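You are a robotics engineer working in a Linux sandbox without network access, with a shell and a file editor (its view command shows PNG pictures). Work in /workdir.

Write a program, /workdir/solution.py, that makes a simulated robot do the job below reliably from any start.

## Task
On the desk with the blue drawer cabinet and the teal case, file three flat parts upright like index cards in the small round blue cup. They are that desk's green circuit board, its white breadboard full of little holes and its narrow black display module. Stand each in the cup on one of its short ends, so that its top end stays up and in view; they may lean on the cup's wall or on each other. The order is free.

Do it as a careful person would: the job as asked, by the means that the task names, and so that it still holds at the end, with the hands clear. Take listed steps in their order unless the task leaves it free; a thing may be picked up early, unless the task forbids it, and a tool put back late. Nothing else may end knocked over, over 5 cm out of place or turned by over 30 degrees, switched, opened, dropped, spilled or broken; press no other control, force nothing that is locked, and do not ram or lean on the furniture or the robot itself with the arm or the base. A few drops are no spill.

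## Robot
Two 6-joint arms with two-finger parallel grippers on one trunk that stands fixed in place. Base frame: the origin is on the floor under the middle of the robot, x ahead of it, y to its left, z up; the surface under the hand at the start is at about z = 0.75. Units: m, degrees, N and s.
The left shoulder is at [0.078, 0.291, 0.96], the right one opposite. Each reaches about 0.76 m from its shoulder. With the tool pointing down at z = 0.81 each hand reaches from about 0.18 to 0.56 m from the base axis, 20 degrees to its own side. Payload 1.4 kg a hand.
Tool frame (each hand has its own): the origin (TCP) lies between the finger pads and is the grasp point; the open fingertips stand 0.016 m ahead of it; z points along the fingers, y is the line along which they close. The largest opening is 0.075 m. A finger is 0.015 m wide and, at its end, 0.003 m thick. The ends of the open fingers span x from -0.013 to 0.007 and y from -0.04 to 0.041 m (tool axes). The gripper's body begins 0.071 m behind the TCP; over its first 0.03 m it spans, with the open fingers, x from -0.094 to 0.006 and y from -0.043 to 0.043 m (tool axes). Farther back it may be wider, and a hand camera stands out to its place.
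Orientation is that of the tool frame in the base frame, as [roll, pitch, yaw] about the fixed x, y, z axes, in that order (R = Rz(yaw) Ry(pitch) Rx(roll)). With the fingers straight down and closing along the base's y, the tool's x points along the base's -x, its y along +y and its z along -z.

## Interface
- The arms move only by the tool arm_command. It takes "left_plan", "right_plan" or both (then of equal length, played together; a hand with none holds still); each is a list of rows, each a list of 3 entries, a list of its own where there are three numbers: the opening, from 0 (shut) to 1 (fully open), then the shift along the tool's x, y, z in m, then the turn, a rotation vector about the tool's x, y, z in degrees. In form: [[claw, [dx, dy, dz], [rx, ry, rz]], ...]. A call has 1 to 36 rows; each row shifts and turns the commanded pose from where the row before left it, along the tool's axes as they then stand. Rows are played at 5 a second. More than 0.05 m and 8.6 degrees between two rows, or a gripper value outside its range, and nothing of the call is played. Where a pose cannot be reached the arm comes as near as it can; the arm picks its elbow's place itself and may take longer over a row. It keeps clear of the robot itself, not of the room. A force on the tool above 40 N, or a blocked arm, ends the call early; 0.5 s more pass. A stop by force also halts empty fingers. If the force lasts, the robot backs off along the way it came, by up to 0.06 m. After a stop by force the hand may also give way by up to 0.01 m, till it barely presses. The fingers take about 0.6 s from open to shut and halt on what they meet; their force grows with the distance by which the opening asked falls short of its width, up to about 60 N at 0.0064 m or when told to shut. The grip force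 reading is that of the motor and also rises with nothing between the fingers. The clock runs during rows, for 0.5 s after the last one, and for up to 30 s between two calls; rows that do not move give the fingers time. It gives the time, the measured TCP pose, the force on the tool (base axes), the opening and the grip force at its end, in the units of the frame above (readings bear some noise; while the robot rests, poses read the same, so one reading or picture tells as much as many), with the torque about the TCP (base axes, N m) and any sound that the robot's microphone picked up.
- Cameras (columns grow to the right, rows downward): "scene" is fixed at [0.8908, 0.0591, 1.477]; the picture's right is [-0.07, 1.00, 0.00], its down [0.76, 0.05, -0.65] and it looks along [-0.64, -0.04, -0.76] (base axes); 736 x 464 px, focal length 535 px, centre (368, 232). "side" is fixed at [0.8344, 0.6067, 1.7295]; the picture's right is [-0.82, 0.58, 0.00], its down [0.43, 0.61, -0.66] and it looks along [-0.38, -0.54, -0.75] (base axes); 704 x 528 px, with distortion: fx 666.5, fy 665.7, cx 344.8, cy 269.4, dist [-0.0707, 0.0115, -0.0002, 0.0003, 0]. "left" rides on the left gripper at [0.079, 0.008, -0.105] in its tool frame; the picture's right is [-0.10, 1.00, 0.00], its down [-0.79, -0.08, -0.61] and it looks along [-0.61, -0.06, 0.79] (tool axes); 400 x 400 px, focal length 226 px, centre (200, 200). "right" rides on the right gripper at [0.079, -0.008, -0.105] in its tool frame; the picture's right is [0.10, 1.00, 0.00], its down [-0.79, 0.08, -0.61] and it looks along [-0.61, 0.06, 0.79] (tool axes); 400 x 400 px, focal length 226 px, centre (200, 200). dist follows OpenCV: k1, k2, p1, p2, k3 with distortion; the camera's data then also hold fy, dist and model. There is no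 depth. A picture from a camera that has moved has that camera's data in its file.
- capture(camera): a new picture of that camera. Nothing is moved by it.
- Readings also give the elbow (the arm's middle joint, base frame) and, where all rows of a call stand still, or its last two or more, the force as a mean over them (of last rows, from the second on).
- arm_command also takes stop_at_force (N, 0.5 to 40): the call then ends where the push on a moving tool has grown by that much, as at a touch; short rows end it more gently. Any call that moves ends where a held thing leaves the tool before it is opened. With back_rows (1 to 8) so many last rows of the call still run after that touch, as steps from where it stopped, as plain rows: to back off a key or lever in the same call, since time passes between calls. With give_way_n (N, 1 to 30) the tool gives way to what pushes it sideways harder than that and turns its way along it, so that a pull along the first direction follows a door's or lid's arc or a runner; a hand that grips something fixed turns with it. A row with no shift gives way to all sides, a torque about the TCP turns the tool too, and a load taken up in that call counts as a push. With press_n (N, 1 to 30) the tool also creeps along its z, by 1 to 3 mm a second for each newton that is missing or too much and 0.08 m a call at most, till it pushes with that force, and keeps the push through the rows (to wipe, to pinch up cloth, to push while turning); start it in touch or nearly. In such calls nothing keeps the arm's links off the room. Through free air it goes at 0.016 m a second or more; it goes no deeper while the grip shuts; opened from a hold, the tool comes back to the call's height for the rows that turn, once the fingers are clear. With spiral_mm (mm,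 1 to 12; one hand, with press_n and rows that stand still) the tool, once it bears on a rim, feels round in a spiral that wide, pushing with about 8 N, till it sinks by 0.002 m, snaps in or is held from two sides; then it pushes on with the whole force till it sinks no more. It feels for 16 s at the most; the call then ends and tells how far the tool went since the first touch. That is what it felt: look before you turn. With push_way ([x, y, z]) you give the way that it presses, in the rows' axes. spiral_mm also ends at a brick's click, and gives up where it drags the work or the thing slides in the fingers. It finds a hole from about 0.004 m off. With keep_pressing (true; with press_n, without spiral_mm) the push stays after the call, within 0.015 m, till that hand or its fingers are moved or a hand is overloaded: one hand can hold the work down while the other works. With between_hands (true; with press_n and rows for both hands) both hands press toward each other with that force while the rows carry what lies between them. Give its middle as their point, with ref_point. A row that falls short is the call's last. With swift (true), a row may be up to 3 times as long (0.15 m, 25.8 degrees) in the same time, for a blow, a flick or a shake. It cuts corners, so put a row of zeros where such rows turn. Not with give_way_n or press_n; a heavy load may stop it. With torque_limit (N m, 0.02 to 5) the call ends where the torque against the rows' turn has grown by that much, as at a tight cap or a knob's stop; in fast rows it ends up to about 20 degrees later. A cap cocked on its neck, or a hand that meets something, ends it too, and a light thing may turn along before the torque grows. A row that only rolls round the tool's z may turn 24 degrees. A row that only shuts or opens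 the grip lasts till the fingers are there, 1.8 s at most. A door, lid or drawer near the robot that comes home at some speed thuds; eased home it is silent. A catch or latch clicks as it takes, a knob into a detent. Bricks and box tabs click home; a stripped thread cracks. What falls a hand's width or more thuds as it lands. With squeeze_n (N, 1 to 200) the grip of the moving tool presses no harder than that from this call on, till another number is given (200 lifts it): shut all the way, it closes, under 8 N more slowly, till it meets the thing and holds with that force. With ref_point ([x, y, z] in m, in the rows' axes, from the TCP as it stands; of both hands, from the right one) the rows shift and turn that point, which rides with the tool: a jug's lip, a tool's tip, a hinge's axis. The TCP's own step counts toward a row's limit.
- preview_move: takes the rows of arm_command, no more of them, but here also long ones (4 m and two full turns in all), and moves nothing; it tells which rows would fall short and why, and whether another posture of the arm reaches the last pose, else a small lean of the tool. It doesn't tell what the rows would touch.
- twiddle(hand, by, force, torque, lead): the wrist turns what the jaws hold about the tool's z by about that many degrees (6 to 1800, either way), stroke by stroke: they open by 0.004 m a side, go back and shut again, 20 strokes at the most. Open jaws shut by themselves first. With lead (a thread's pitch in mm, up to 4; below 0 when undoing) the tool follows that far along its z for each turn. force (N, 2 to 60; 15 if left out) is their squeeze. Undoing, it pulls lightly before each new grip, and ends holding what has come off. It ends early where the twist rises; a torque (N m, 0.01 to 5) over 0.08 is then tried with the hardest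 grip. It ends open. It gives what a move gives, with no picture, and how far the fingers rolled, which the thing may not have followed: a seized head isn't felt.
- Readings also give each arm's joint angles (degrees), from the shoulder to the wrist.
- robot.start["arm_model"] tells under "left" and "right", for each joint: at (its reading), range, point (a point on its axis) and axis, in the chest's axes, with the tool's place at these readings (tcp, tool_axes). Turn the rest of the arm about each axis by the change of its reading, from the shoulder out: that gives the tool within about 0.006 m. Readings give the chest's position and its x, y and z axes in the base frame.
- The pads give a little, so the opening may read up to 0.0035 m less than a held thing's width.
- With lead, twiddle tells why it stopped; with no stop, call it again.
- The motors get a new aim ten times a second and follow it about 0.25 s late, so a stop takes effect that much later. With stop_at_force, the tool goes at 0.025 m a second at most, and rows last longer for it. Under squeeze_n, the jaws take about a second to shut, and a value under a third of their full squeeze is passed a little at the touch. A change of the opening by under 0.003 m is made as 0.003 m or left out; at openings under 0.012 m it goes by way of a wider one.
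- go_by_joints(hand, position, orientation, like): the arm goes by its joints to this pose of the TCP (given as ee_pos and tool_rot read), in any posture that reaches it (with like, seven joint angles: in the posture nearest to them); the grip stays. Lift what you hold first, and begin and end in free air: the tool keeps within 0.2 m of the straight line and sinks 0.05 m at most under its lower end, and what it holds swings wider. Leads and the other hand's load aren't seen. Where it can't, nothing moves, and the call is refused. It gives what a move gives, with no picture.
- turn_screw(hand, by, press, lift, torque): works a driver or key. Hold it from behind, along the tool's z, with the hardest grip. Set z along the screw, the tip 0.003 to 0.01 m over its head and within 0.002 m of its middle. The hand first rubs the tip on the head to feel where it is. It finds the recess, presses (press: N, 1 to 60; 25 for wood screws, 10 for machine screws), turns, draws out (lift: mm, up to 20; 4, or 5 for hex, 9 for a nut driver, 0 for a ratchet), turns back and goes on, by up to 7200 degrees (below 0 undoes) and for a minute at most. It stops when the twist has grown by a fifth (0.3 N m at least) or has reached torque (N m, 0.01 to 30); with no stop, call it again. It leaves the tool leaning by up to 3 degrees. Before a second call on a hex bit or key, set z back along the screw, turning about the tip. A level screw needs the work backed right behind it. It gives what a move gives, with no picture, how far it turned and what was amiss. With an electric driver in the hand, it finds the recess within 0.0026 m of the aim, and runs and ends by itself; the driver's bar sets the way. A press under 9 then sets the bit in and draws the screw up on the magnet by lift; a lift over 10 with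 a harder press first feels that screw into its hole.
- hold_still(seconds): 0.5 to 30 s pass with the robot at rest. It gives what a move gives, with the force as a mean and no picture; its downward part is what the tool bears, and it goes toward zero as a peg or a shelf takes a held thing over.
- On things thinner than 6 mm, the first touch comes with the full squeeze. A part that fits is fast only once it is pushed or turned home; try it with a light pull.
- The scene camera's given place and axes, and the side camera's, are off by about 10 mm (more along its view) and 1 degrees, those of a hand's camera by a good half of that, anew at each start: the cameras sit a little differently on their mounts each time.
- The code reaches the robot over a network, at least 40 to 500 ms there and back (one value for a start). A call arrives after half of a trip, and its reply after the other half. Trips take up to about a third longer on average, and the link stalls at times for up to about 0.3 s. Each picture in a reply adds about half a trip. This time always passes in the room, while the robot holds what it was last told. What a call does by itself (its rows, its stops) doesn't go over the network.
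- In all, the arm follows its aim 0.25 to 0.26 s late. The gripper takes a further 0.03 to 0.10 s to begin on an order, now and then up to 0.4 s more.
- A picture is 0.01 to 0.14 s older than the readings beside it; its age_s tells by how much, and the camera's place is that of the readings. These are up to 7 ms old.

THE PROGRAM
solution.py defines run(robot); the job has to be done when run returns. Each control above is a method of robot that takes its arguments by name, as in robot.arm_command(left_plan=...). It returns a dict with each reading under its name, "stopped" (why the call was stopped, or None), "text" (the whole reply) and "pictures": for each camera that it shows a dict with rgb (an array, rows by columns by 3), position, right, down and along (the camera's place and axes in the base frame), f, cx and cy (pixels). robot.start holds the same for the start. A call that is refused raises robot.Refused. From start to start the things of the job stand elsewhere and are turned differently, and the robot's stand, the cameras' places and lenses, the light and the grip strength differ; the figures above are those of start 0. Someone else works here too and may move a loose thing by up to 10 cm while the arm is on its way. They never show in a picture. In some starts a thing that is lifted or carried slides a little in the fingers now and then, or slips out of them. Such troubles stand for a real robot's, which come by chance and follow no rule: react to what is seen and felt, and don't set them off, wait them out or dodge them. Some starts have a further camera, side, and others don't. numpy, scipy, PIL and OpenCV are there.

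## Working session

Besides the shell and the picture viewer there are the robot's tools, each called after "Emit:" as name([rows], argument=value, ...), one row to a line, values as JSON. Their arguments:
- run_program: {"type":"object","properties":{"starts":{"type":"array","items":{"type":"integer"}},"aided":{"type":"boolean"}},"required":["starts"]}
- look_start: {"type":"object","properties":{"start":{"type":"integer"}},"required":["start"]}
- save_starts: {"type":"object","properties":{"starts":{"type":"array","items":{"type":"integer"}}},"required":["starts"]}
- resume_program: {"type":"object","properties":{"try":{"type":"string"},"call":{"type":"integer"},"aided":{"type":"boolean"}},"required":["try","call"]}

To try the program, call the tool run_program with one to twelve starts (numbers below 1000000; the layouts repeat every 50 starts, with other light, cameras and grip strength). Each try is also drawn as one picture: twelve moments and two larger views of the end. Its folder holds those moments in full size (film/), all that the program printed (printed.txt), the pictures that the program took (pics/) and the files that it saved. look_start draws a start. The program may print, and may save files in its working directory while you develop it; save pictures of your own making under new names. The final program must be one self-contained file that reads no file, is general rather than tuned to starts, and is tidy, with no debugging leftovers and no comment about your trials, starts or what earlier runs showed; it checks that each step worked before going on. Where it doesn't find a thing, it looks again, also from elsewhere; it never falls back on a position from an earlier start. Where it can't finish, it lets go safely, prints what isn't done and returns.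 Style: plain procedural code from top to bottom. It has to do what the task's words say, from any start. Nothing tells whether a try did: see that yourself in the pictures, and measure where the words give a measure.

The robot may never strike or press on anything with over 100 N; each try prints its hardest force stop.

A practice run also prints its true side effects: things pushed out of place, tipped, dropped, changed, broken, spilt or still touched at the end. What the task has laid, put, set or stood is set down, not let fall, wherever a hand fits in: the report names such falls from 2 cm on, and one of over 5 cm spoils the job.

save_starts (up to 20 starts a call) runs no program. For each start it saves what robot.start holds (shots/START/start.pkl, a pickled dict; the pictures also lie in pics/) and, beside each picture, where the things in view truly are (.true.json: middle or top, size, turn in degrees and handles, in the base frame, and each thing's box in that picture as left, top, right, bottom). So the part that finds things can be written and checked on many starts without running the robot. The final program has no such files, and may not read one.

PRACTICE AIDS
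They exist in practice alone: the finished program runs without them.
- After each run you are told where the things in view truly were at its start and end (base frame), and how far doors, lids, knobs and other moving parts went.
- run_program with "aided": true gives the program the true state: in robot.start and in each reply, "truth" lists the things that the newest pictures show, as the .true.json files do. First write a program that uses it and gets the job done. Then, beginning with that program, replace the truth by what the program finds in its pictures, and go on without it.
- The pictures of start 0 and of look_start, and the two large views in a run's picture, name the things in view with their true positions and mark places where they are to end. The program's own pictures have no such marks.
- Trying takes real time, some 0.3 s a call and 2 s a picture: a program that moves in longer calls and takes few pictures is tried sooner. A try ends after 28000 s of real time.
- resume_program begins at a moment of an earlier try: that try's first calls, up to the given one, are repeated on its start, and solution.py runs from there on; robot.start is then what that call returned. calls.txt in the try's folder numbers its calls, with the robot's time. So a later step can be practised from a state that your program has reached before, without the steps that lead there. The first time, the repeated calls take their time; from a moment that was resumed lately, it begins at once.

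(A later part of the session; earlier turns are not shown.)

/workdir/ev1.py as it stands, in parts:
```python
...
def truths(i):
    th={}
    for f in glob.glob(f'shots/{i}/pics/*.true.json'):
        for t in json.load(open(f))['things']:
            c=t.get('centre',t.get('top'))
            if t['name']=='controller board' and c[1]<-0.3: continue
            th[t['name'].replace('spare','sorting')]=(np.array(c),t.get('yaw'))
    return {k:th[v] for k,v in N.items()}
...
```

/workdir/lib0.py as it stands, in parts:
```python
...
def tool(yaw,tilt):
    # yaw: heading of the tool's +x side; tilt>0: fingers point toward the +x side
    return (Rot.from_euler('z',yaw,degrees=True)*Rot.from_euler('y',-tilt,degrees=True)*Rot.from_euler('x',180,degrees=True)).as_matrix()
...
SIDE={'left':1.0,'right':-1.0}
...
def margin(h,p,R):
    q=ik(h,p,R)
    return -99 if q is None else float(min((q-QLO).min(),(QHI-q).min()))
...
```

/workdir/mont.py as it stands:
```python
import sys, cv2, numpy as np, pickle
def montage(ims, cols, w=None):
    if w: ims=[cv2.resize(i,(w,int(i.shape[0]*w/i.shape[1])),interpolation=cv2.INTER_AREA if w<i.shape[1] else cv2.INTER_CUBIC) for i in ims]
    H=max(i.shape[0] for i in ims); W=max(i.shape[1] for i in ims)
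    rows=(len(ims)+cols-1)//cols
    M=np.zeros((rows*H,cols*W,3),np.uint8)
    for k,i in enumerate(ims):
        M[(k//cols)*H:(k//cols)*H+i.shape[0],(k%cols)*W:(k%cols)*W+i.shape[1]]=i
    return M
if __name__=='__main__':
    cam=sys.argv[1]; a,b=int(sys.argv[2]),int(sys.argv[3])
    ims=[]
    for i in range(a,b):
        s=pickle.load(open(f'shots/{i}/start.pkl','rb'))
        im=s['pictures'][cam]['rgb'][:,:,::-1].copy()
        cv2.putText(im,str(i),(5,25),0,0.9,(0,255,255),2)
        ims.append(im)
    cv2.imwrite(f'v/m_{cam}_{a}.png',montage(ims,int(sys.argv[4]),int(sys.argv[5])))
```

View /workdir/v/m_scene_0.png

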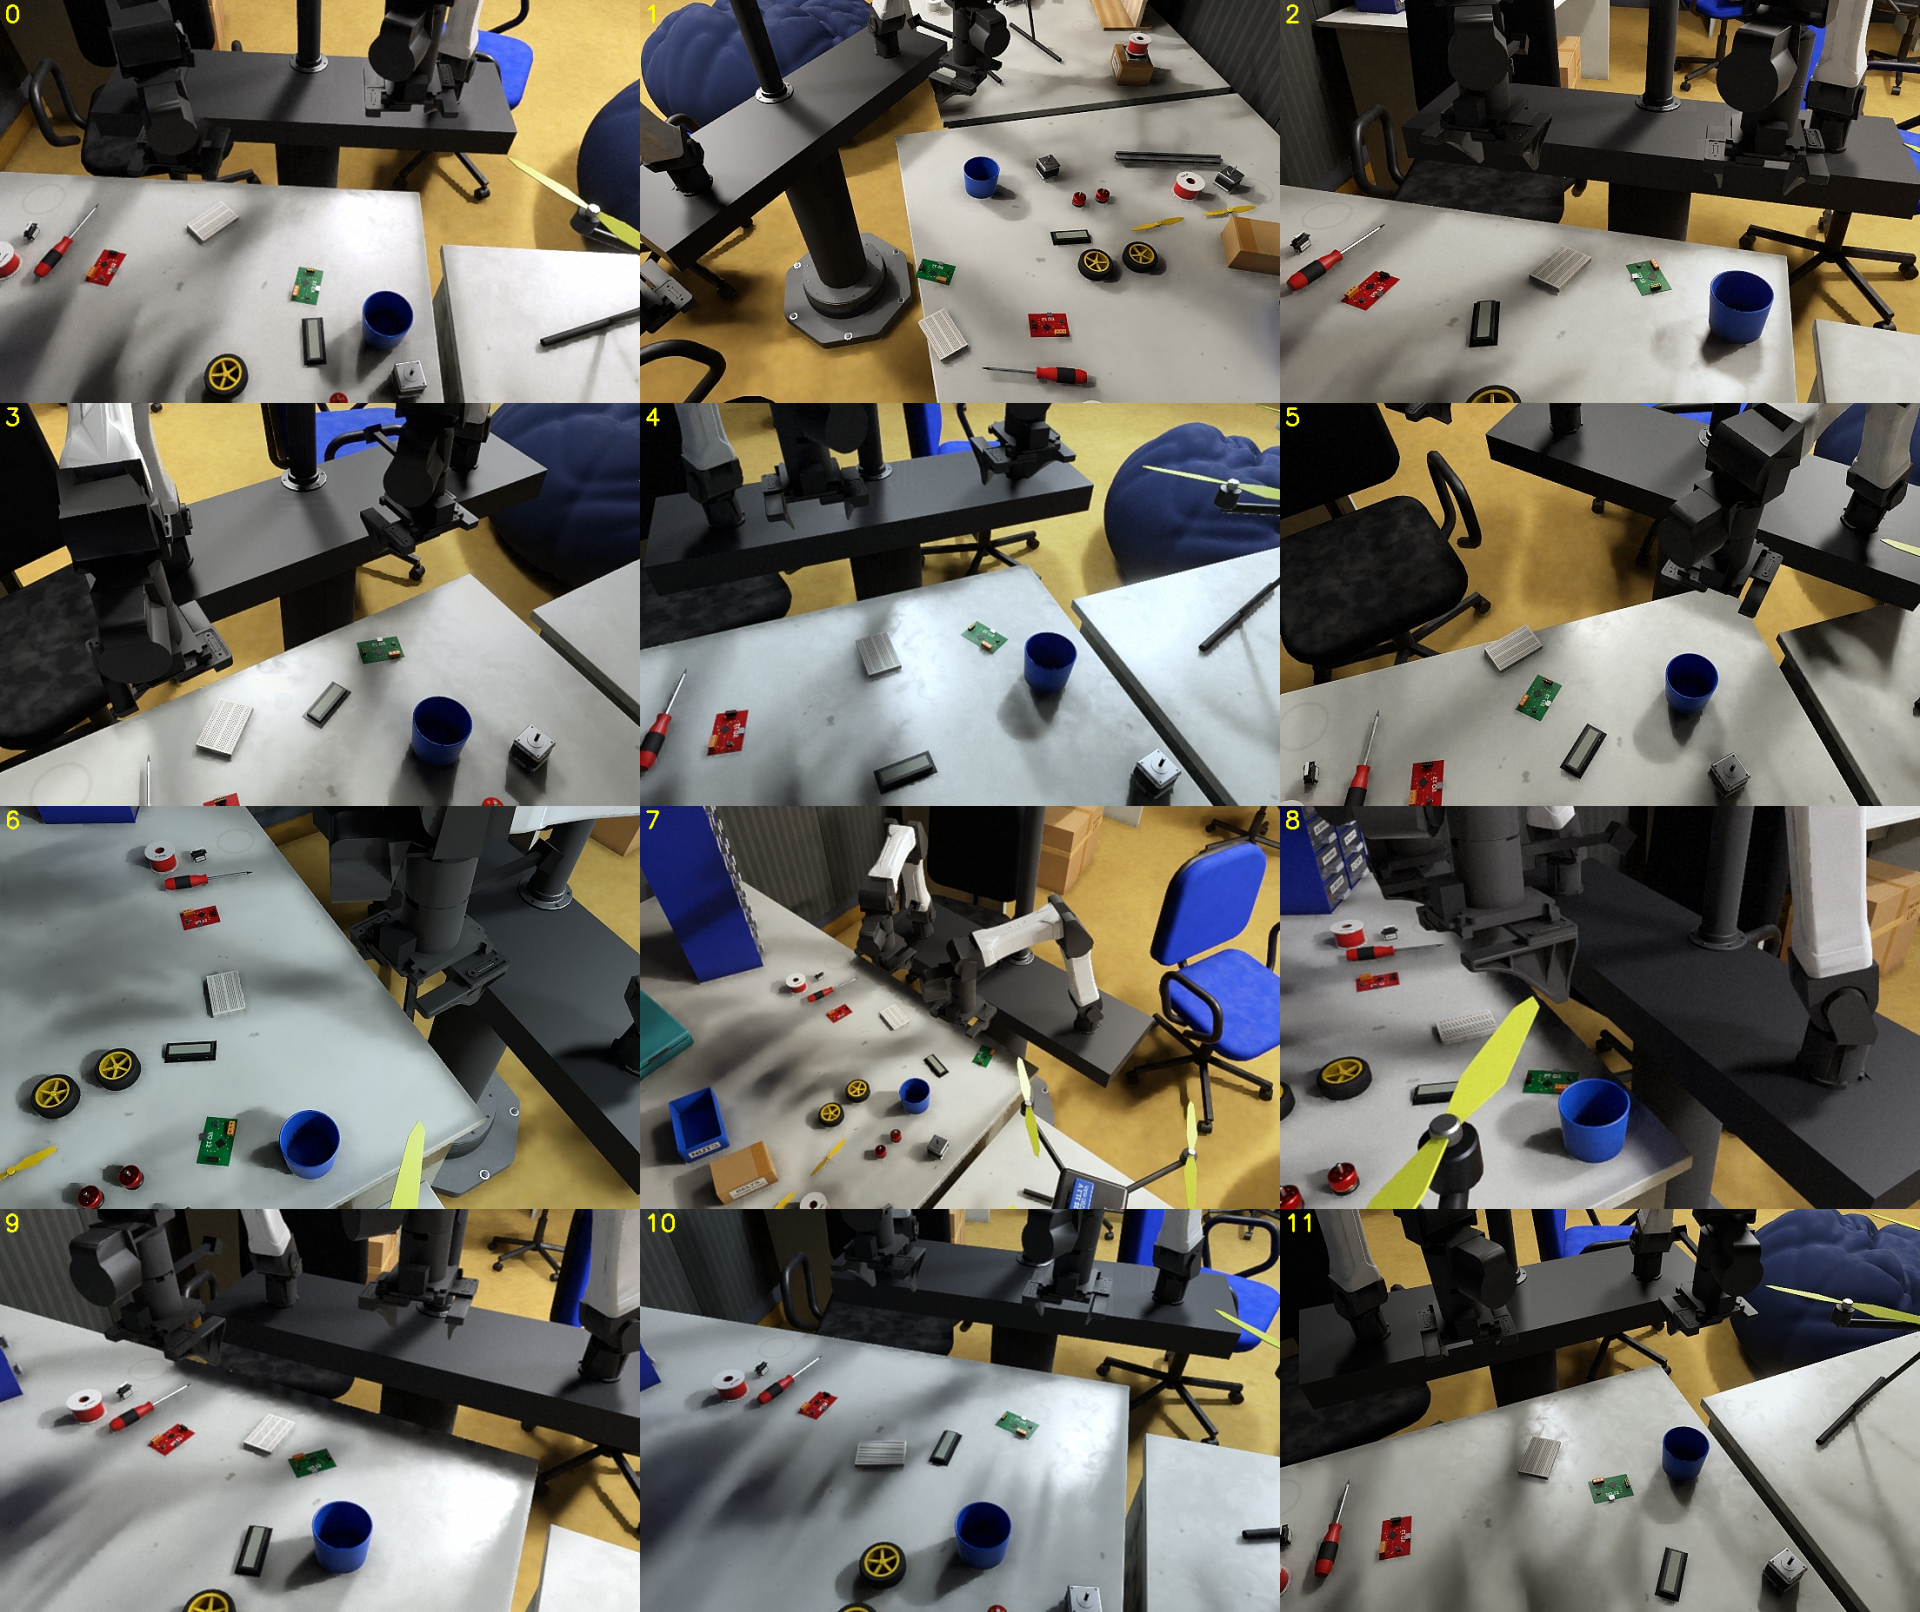

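View /workdir/v/a.png

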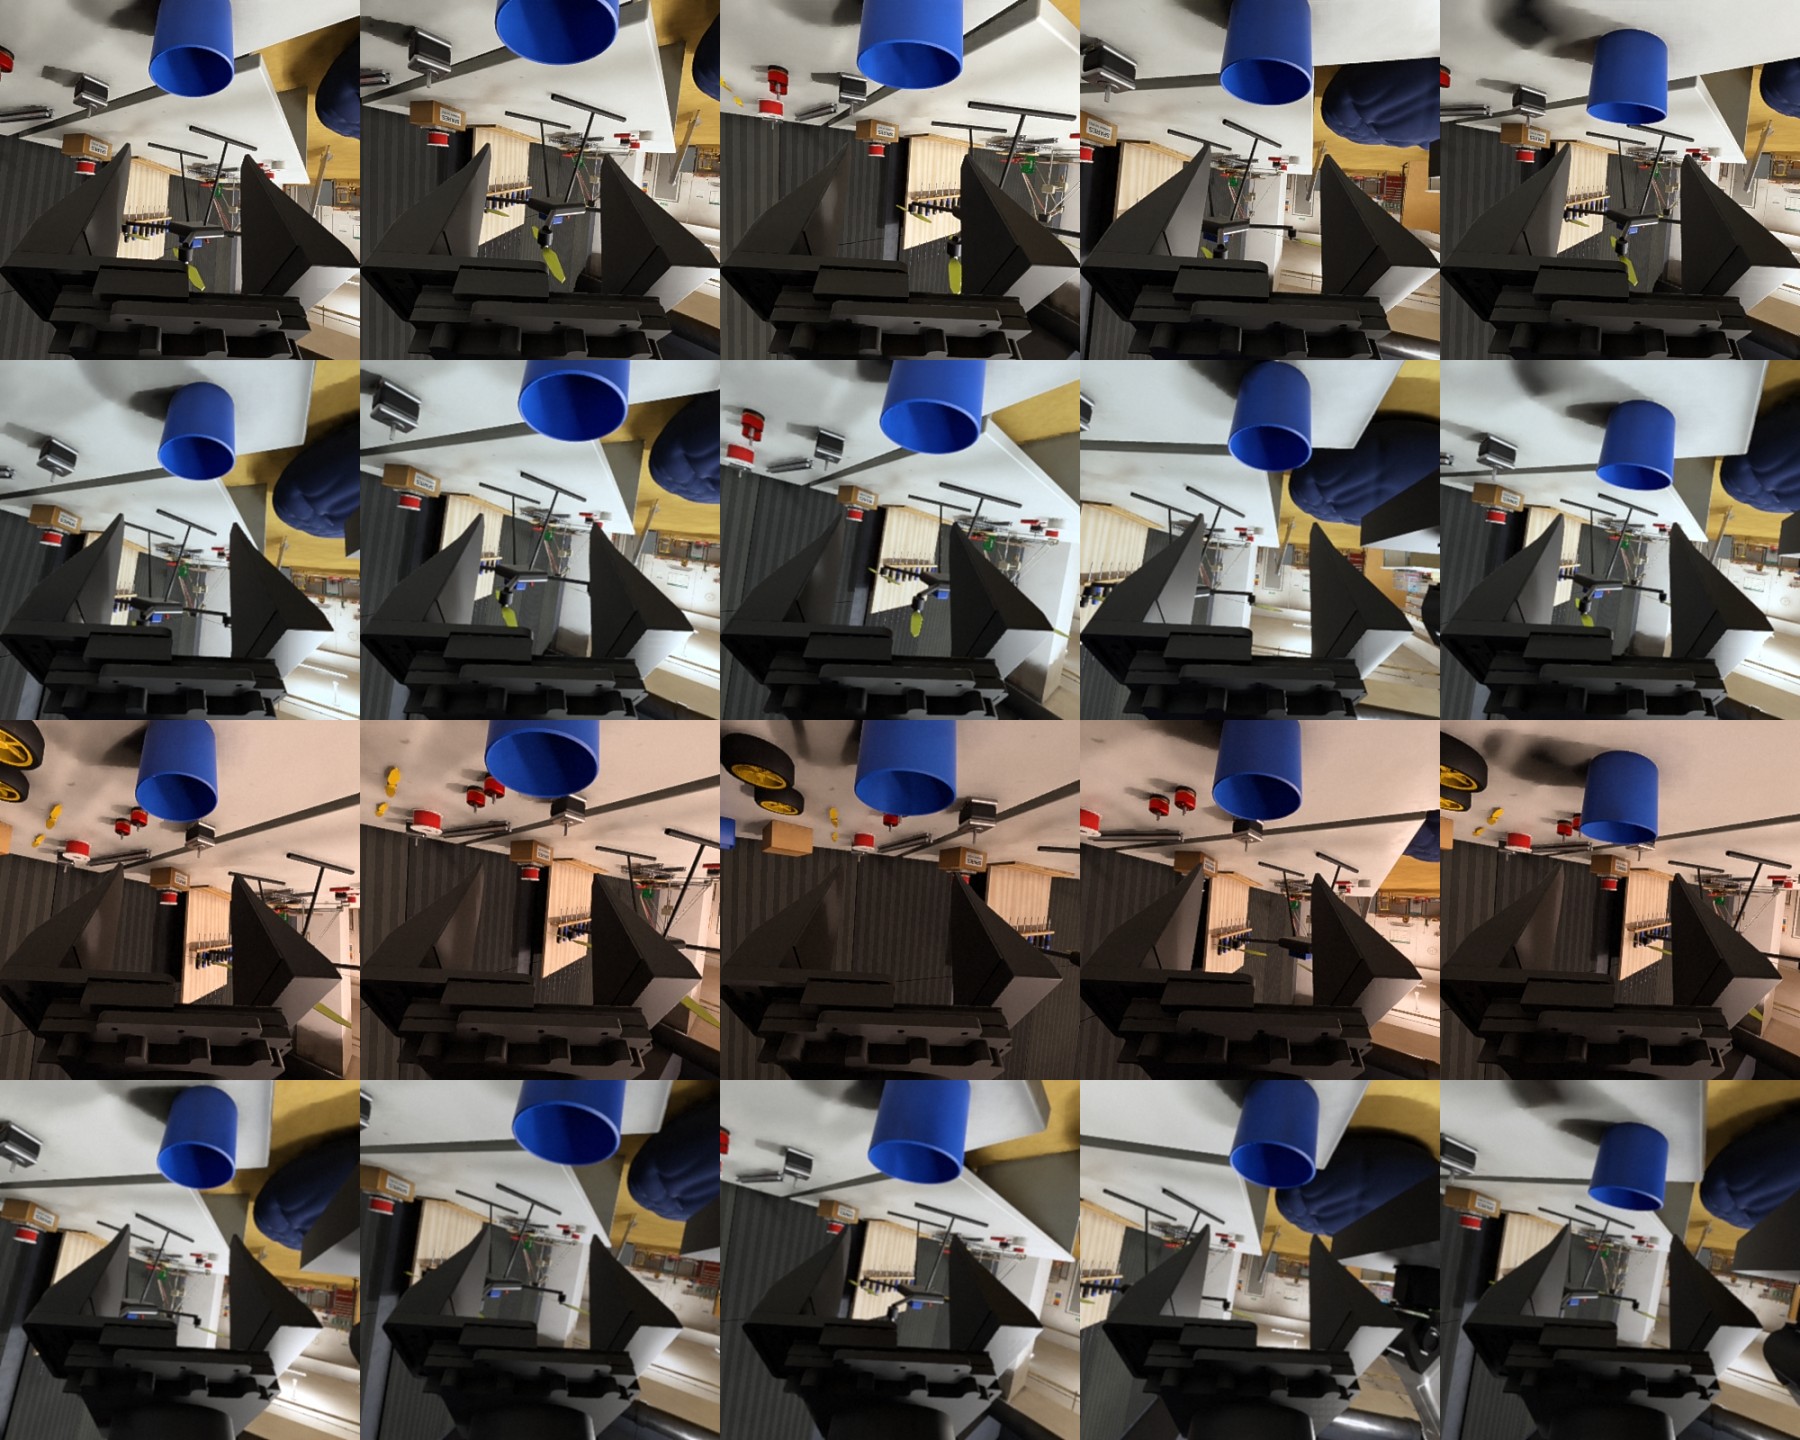

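```bash
cd /workdir && export OMP_NUM_THREADS=1
cat > t5.py <<'E'
from lib0 import *
from ev1 import truths
import json,glob
SZ={'breadboard':.083,'display':.080,'circuit board':.070}
def gp(c,yaw,along,tilt):
    R=tool(yaw,tilt); d=np.array([np.cos(np.radians(yaw)),np.sin(np.radians(yaw)),0])
    tip=np.array([*c[:2],.75])+d*along
    return tip-R@np.array([-0.004 if tilt>0 else .007,0,0.014]),R
def ok(h,p,R,m=4): return min(margin(h,p+[0,0,z],R) for z in(0,.04))>m
for i in range(40):
    T=truths(i); out=f'{i:2d} cup {T["cup"][0][:2].round(2)}'
    for h in('right','left'):
        j=np.array([.06,.3*SIDE[h]]); out+=f' || {h[0]} %.2f'%np.linalg.norm(T['cup'][0][:2]-j)
        for n in('display','breadboard','circuit board'):
            c,yaw=T[n]; L=SZ[n]; k='-'
            if any(ok(h,*gp(c,yaw+f,a,t)) for f in(0,180) for a in(0,-.02,-.03,.02) for t in(0,-10,-20,-30,-40,10,20)): k='m'
            if any(ok(h,*gp(c,yaw+f,-L/2+.005,t)) for f in(0,180) for t in(10,15,20)): k='F'
            out+=f' {k} %.2f'%np.linalg.norm(c[:2]-j)
    pr=[t for f in glob.glob(f'shots/{i}/pics/*.true.json') for t in json.load(open(f))['things'] if t['name']=='quadcopter propeller']
    pr=sorted({tuple(np.round(t.get('centre',t.get('top'))[:2],2)) for t in pr},key=lambda x:np.hypot(x[0]-.3,x[1]))
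    print(out,*[f'{a:.2f},{b:.2f}' for a,b in pr[:1]])
E
python t5.py
```

```text
 0 cup [0.55 0.16] || r 0.67 m 0.62 F 0.32 m 0.53 || l 0.51 m 0.57 m 0.54 m 0.49 0.52,0.38
 1 cup [0.49 0.1 ] || r 0.58 - 0.76 m 0.57 m 0.50 || l 0.47 - 0.70 - 0.79 - 0.65 0.32,0.42
 2 cup [0.41 0.18] || r 0.59 m 0.45 F 0.37 m 0.45 || l 0.37 - 0.62 m 0.48 F 0.38 0.52,0.38
 3 cup [ 0.5  -0.08] || r 0.49 F 0.33 F 0.27 F 0.36 || l 0.58 m 0.57 - 0.69 F 0.43 0.52,0.32
 4 cup [0.52 0.15] || r 0.64 - 0.58 F 0.39 m 0.52 || l 0.49 - 0.68 F 0.52 F 0.41 0.52,0.38
 5 cup [0.46 0.15] || r 0.60 - 0.66 m 0.49 m 0.57 || l 0.42 m 0.61 m 0.64 m 0.63 0.32,0.42
 6 cup [0.49 0.17] || r 0.64 m 0.57 F 0.46 m 0.67 || l 0.45 m 0.63 - 0.61 - 0.58 0.52,0.38
 7 cup [0.49 0.06] || r 0.56 m 0.45 F 0.28 m 0.45 || l 0.50 F 0.42 m 0.55 F 0.28 0.48,0.38
 8 cup [0.28 0.17] || r 0.52 F 0.45 F 0.32 F 0.41 || l 0.25 m 0.45 m 0.50 F 0.33 0.48,0.38
 9 cup [0.49 0.02] || r 0.54 m 0.53 F 0.29 F 0.37 || l 0.51 - 0.62 F 0.55 m 0.49 0.48,0.38
10 cup [0.68 0.05] || r 0.71 m 0.50 F 0.51 m 0.50 || l 0.67 m 0.57 - 0.68 F 0.43 0.52,0.38
11 cup [0.5  0.16] || r 0.64 - 0.71 F 0.40 m 0.55 || l 0.47 - 0.67 m 0.50 F 0.53 0.52,0.38
12 cup [0.67 0.13] || r 0.75 - 0.61 m 0.48 m 0.65 || l 0.64 - 0.71 - 0.67 m 0.63 0.57,0.32
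13 cup [0.34 0.16] || r 0.54 F 0.35 F 0.28 F 0.37 || l 0.32 m 0.57 m 0.47 F 0.37 0.52,0.38
14 cup [0.34 0.18] || r 0.56 m 0.46 F 0.28 F 0.36 || l 0.30 F 0.38 m 0.50 F 0.33 0.48,0.38
15 cup [0.43 0.19] || r 0.61 F 0.51 m 0.44 m 0.45 || l 0.39 - 0.69 m 0.60 F 0.43 0.52,0.38
16 cup [0.49 0.05] || r 0.56 F 0.47 F 0.32 m 0.41 || l 0.50 - 0.64 - 0.60 F 0.46 0.48,0.38
17 cup [0.41 0.2 ] || r 0.60 F 0.32 F 0.41 m 0.55 || l 0.36 m 0.53 m 0.57 F 0.47 0.52,0.38
18 cup [0.33 0.18] || r 0.55 F 0.44 F 0.27 F 0.35 || l 0.30 m 0.46 m 0.59 F 0.41 0.52,0.38
19 cup [0.51 0.17] || r 0.65 m 0.54 F 0.44 F 0.48 || l 0.47 - 0.65 m 0.54 m 0.42 0.52,0.38
20 cup [ 0.65 -0.01] || r 0.65 - 0.73 m 0.50 m 0.53 || l 0.66 - 0.75 - 0.71 F 0.48 0.57,0.32
21 cup [0.33 0.17] || r 0.54 F 0.45 F 0.32 m 0.47 || l 0.30 m 0.58 m 0.58 F 0.40 0.52,0.38
22 cup [0.5  0.16] || r 0.63 m 0.55 m 0.43 m 0.55 || l 0.46 - 0.63 F 0.44 F 0.35 0.48,0.38
23 cup [0.42 0.08] || r 0.52 - 0.65 - 0.63 m 0.55 || l 0.42 m 0.58 - 0.72 F 0.55 0.32,0.42
24 cup [0.32 0.13] || r 0.51 m 0.56 F 0.42 F 0.34 || l 0.31 - 0.56 - 0.65 F 0.37 0.48,0.32
25 cup [0.4  0.13] || r 0.55 m 0.63 m 0.46 F 0.46 || l 0.38 - 0.65 - 0.67 m 0.50 0.48,0.32
26 cup [0.55 0.09] || r 0.62 m 0.56 F 0.42 m 0.42 || l 0.53 - 0.59 m 0.54 F 0.40 0.48,0.38
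27 cup [0.31 0.16] || r 0.52 F 0.44 F 0.27 F 0.41 || l 0.29 m 0.52 m 0.53 F 0.42 0.52,0.38
28 cup [0.33 0.22] || r 0.58 F 0.48 F 0.36 m 0.61 || l 0.28 m 0.58 F 0.40 F 0.44 0.48,0.38
29 cup [0.46 0.1 ] || r 0.56 - 0.68 - 0.59 - 0.56 || l 0.44 - 0.63 m 0.65 m 0.54 0.32,0.42
30 cup [0.47 0.19] || r 0.64 F 0.51 F 0.40 m 0.55 || l 0.42 - 0.66 m 0.52 F 0.52 0.48,0.38
31 cup [0.43 0.16] || r 0.59 F 0.41 F 0.27 F 0.35 || l 0.40 m 0.58 - 0.62 m 0.50 0.52,0.38
32 cup [0.54 0.09] || r 0.62 m 0.55 F 0.45 m 0.63 || l 0.52 - 0.64 F 0.58 m 0.64 0.48,0.32
33 cup [0.52 0.05] || r 0.57 m 0.64 m 0.51 - 0.64 || l 0.52 - 0.71 - 0.71 m 0.64 0.57,0.32
34 cup [ 0.69 -0.  ] || r 0.70 m 0.63 - 0.64 m 0.61 || l 0.70 - 0.72 - 0.80 F 0.52 0.57,0.32
35 cup [0.43 0.09] || r 0.53 - 0.65 F 0.56 F 0.54 || l 0.42 m 0.62 - 0.71 m 0.57 0.32,0.42
36 cup [0.38 0.16] || r 0.56 F 0.47 F 0.31 F 0.48 || l 0.34 m 0.49 m 0.42 F 0.28 0.52,0.38
37 cup [0.56 0.1 ] || r 0.64 m 0.61 F 0.43 m 0.61 || l 0.54 - 0.79 - 0.67 - 0.70
38 cup [0.41 0.2 ] || r 0.61 m 0.49 F 0.39 F 0.37 || l 0.37 F 0.43 m 0.56 F 0.39 0.52,0.38
39 cup [0.49 0.13] || r 0.61 F 0.53 F 0.42 m 0.45 || l 0.46 m 0.60 - 0.65 m 0.52
```

```bash
mkdir -p /workdir/src && cd /workdir && cat > src/a_head.py <<'E'
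"""File the display module, the breadboard and the green circuit board upright in the blue cup.

A part is pinched across its width near one end, turned upright and lowered into the cup, the
first one at the far wall and each further one in front of the last. A part that lies where that
grip is out of reach is first moved to a better spot. The fixed cameras give rough places; the
hand camera guides every grip and every insertion.

Poses are 4 x 4 matrices. A part's frame lies in the middle of its back, x along its length and z
out of its face. The cup's frame lies in the middle of its base.
"""
import cv2
import numpy as np
from scipy.ndimage import gaussian_filter1d
from scipy.spatial.transform import Rotation

DESK = 0.75
UP = np.array([0.0, 0.0, 1.0])


# ---------------------------------------------------------------- geometry

def turn(axis, degrees):
    c, s = np.cos(np.radians(degrees)), np.sin(np.radians(degrees))
    return np.array({"x": [[1, 0, 0], [0, c, -s], [0, s, c]],
                     "y": [[c, 0, s], [0, 1, 0], [-s, 0, c]],
                     "z": [[c, -s, 0], [s, c, 0], [0, 0, 1]]}[axis])


def pose_of(position=(0, 0, 0), rotation=np.eye(3)):
    pose = np.eye(4)
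    pose[:3, :3], pose[:3, 3] = rotation, position
    return pose


def on_desk(position, yaw=0.0):
    return pose_of([position[0], position[1], DESK], turn("z", yaw))


def raised(pose, height):
    return pose_of(height * UP) @ pose


def inverse(pose):
    return pose_of(-pose[:3, :3].T @ pose[:3, 3], pose[:3, :3].T)


def carry(pose, points):
    return np.asarray(points) @ pose[:3, :3].T + pose[:3, 3]


def turn_between(a, b):
    """The rotation vector (degrees, in a's axes) that turns pose a into pose b."""
    return Rotation.from_matrix(a[:3, :3].T @ b[:3, :3]).as_rotvec(degrees=True)


def distance(a, b):
    return float(np.linalg.norm(a[:3, 3] - b[:3, 3]))


def angle(a, b):
    return float(np.linalg.norm(turn_between(a, b)))


def heading_of(vector):
    return float(np.degrees(np.arctan2(vector[1], vector[0])))


def pointing(heading, tilt):
    """Tool rotation with the camera's side toward heading; tilt > 0 points the fingers that way."""
    return turn("z", heading) @ turn("y", -tilt) @ turn("x", 180)


def rectangle(length, width, z, y=0.0):
    x, w = length / 2, width / 2
    return np.array([[x, y + w, z], [-x, y + w, z], [-x, y - w, z], [x, y - w, z]])


def circle(radius, z, n=48):
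    a = np.linspace(0, 2 * np.pi, n, endpoint=False)
    return np.column_stack([radius * np.cos(a), radius * np.sin(a), np.full(n, z)])


E
export OMP_NUM_THREADS=1; python - <<'E'
import pickle,cv2,numpy as np
from mont import montage
ims=[]
for s in (2,13):
    L=[e for e in pickle.load(open(f'runs/005_start{s}/log.pkl','rb')) if e['tag']=='cup']
    for e in (L[1],L[4]): ims.append(cv2.resize(e['pic']['rgb'][:160,110:310,::-1],None,fx=4,fy=4,interpolation=cv2.INTER_CUBIC))
    print([t for t in L[0]['truth'] if 'cup' in t['name']])
cv2.imwrite('v/a.png',montage(ims,2))
E
```

```text
[{'name': 'spare cup', 'top': [0.407, 0.176, 0.754], 'size': [0.049, 0.049], 'yaw': 30.0}, {'name': 'sorting cup', 'centre': [0.407, 0.176, 0.78], 'size': [0.08, 0.078, 0.06], 'yaw': 30.0, 'tilt': 0, 'foot_top_z': [0.75, 0.81]}]
[{'name': 'spare cup', 'top': [0.344, 0.163, 0.754], 'size': [0.049, 0.049], 'yaw': 40.0}, {'name': 'sorting cup', 'centre': [0.344, 0.163, 0.78], 'size': [0.08, 0.078, 0.06], 'yaw': 40.0, 'tilt': 0, 'foot_top_z': [0.75, 0.81]}]
```

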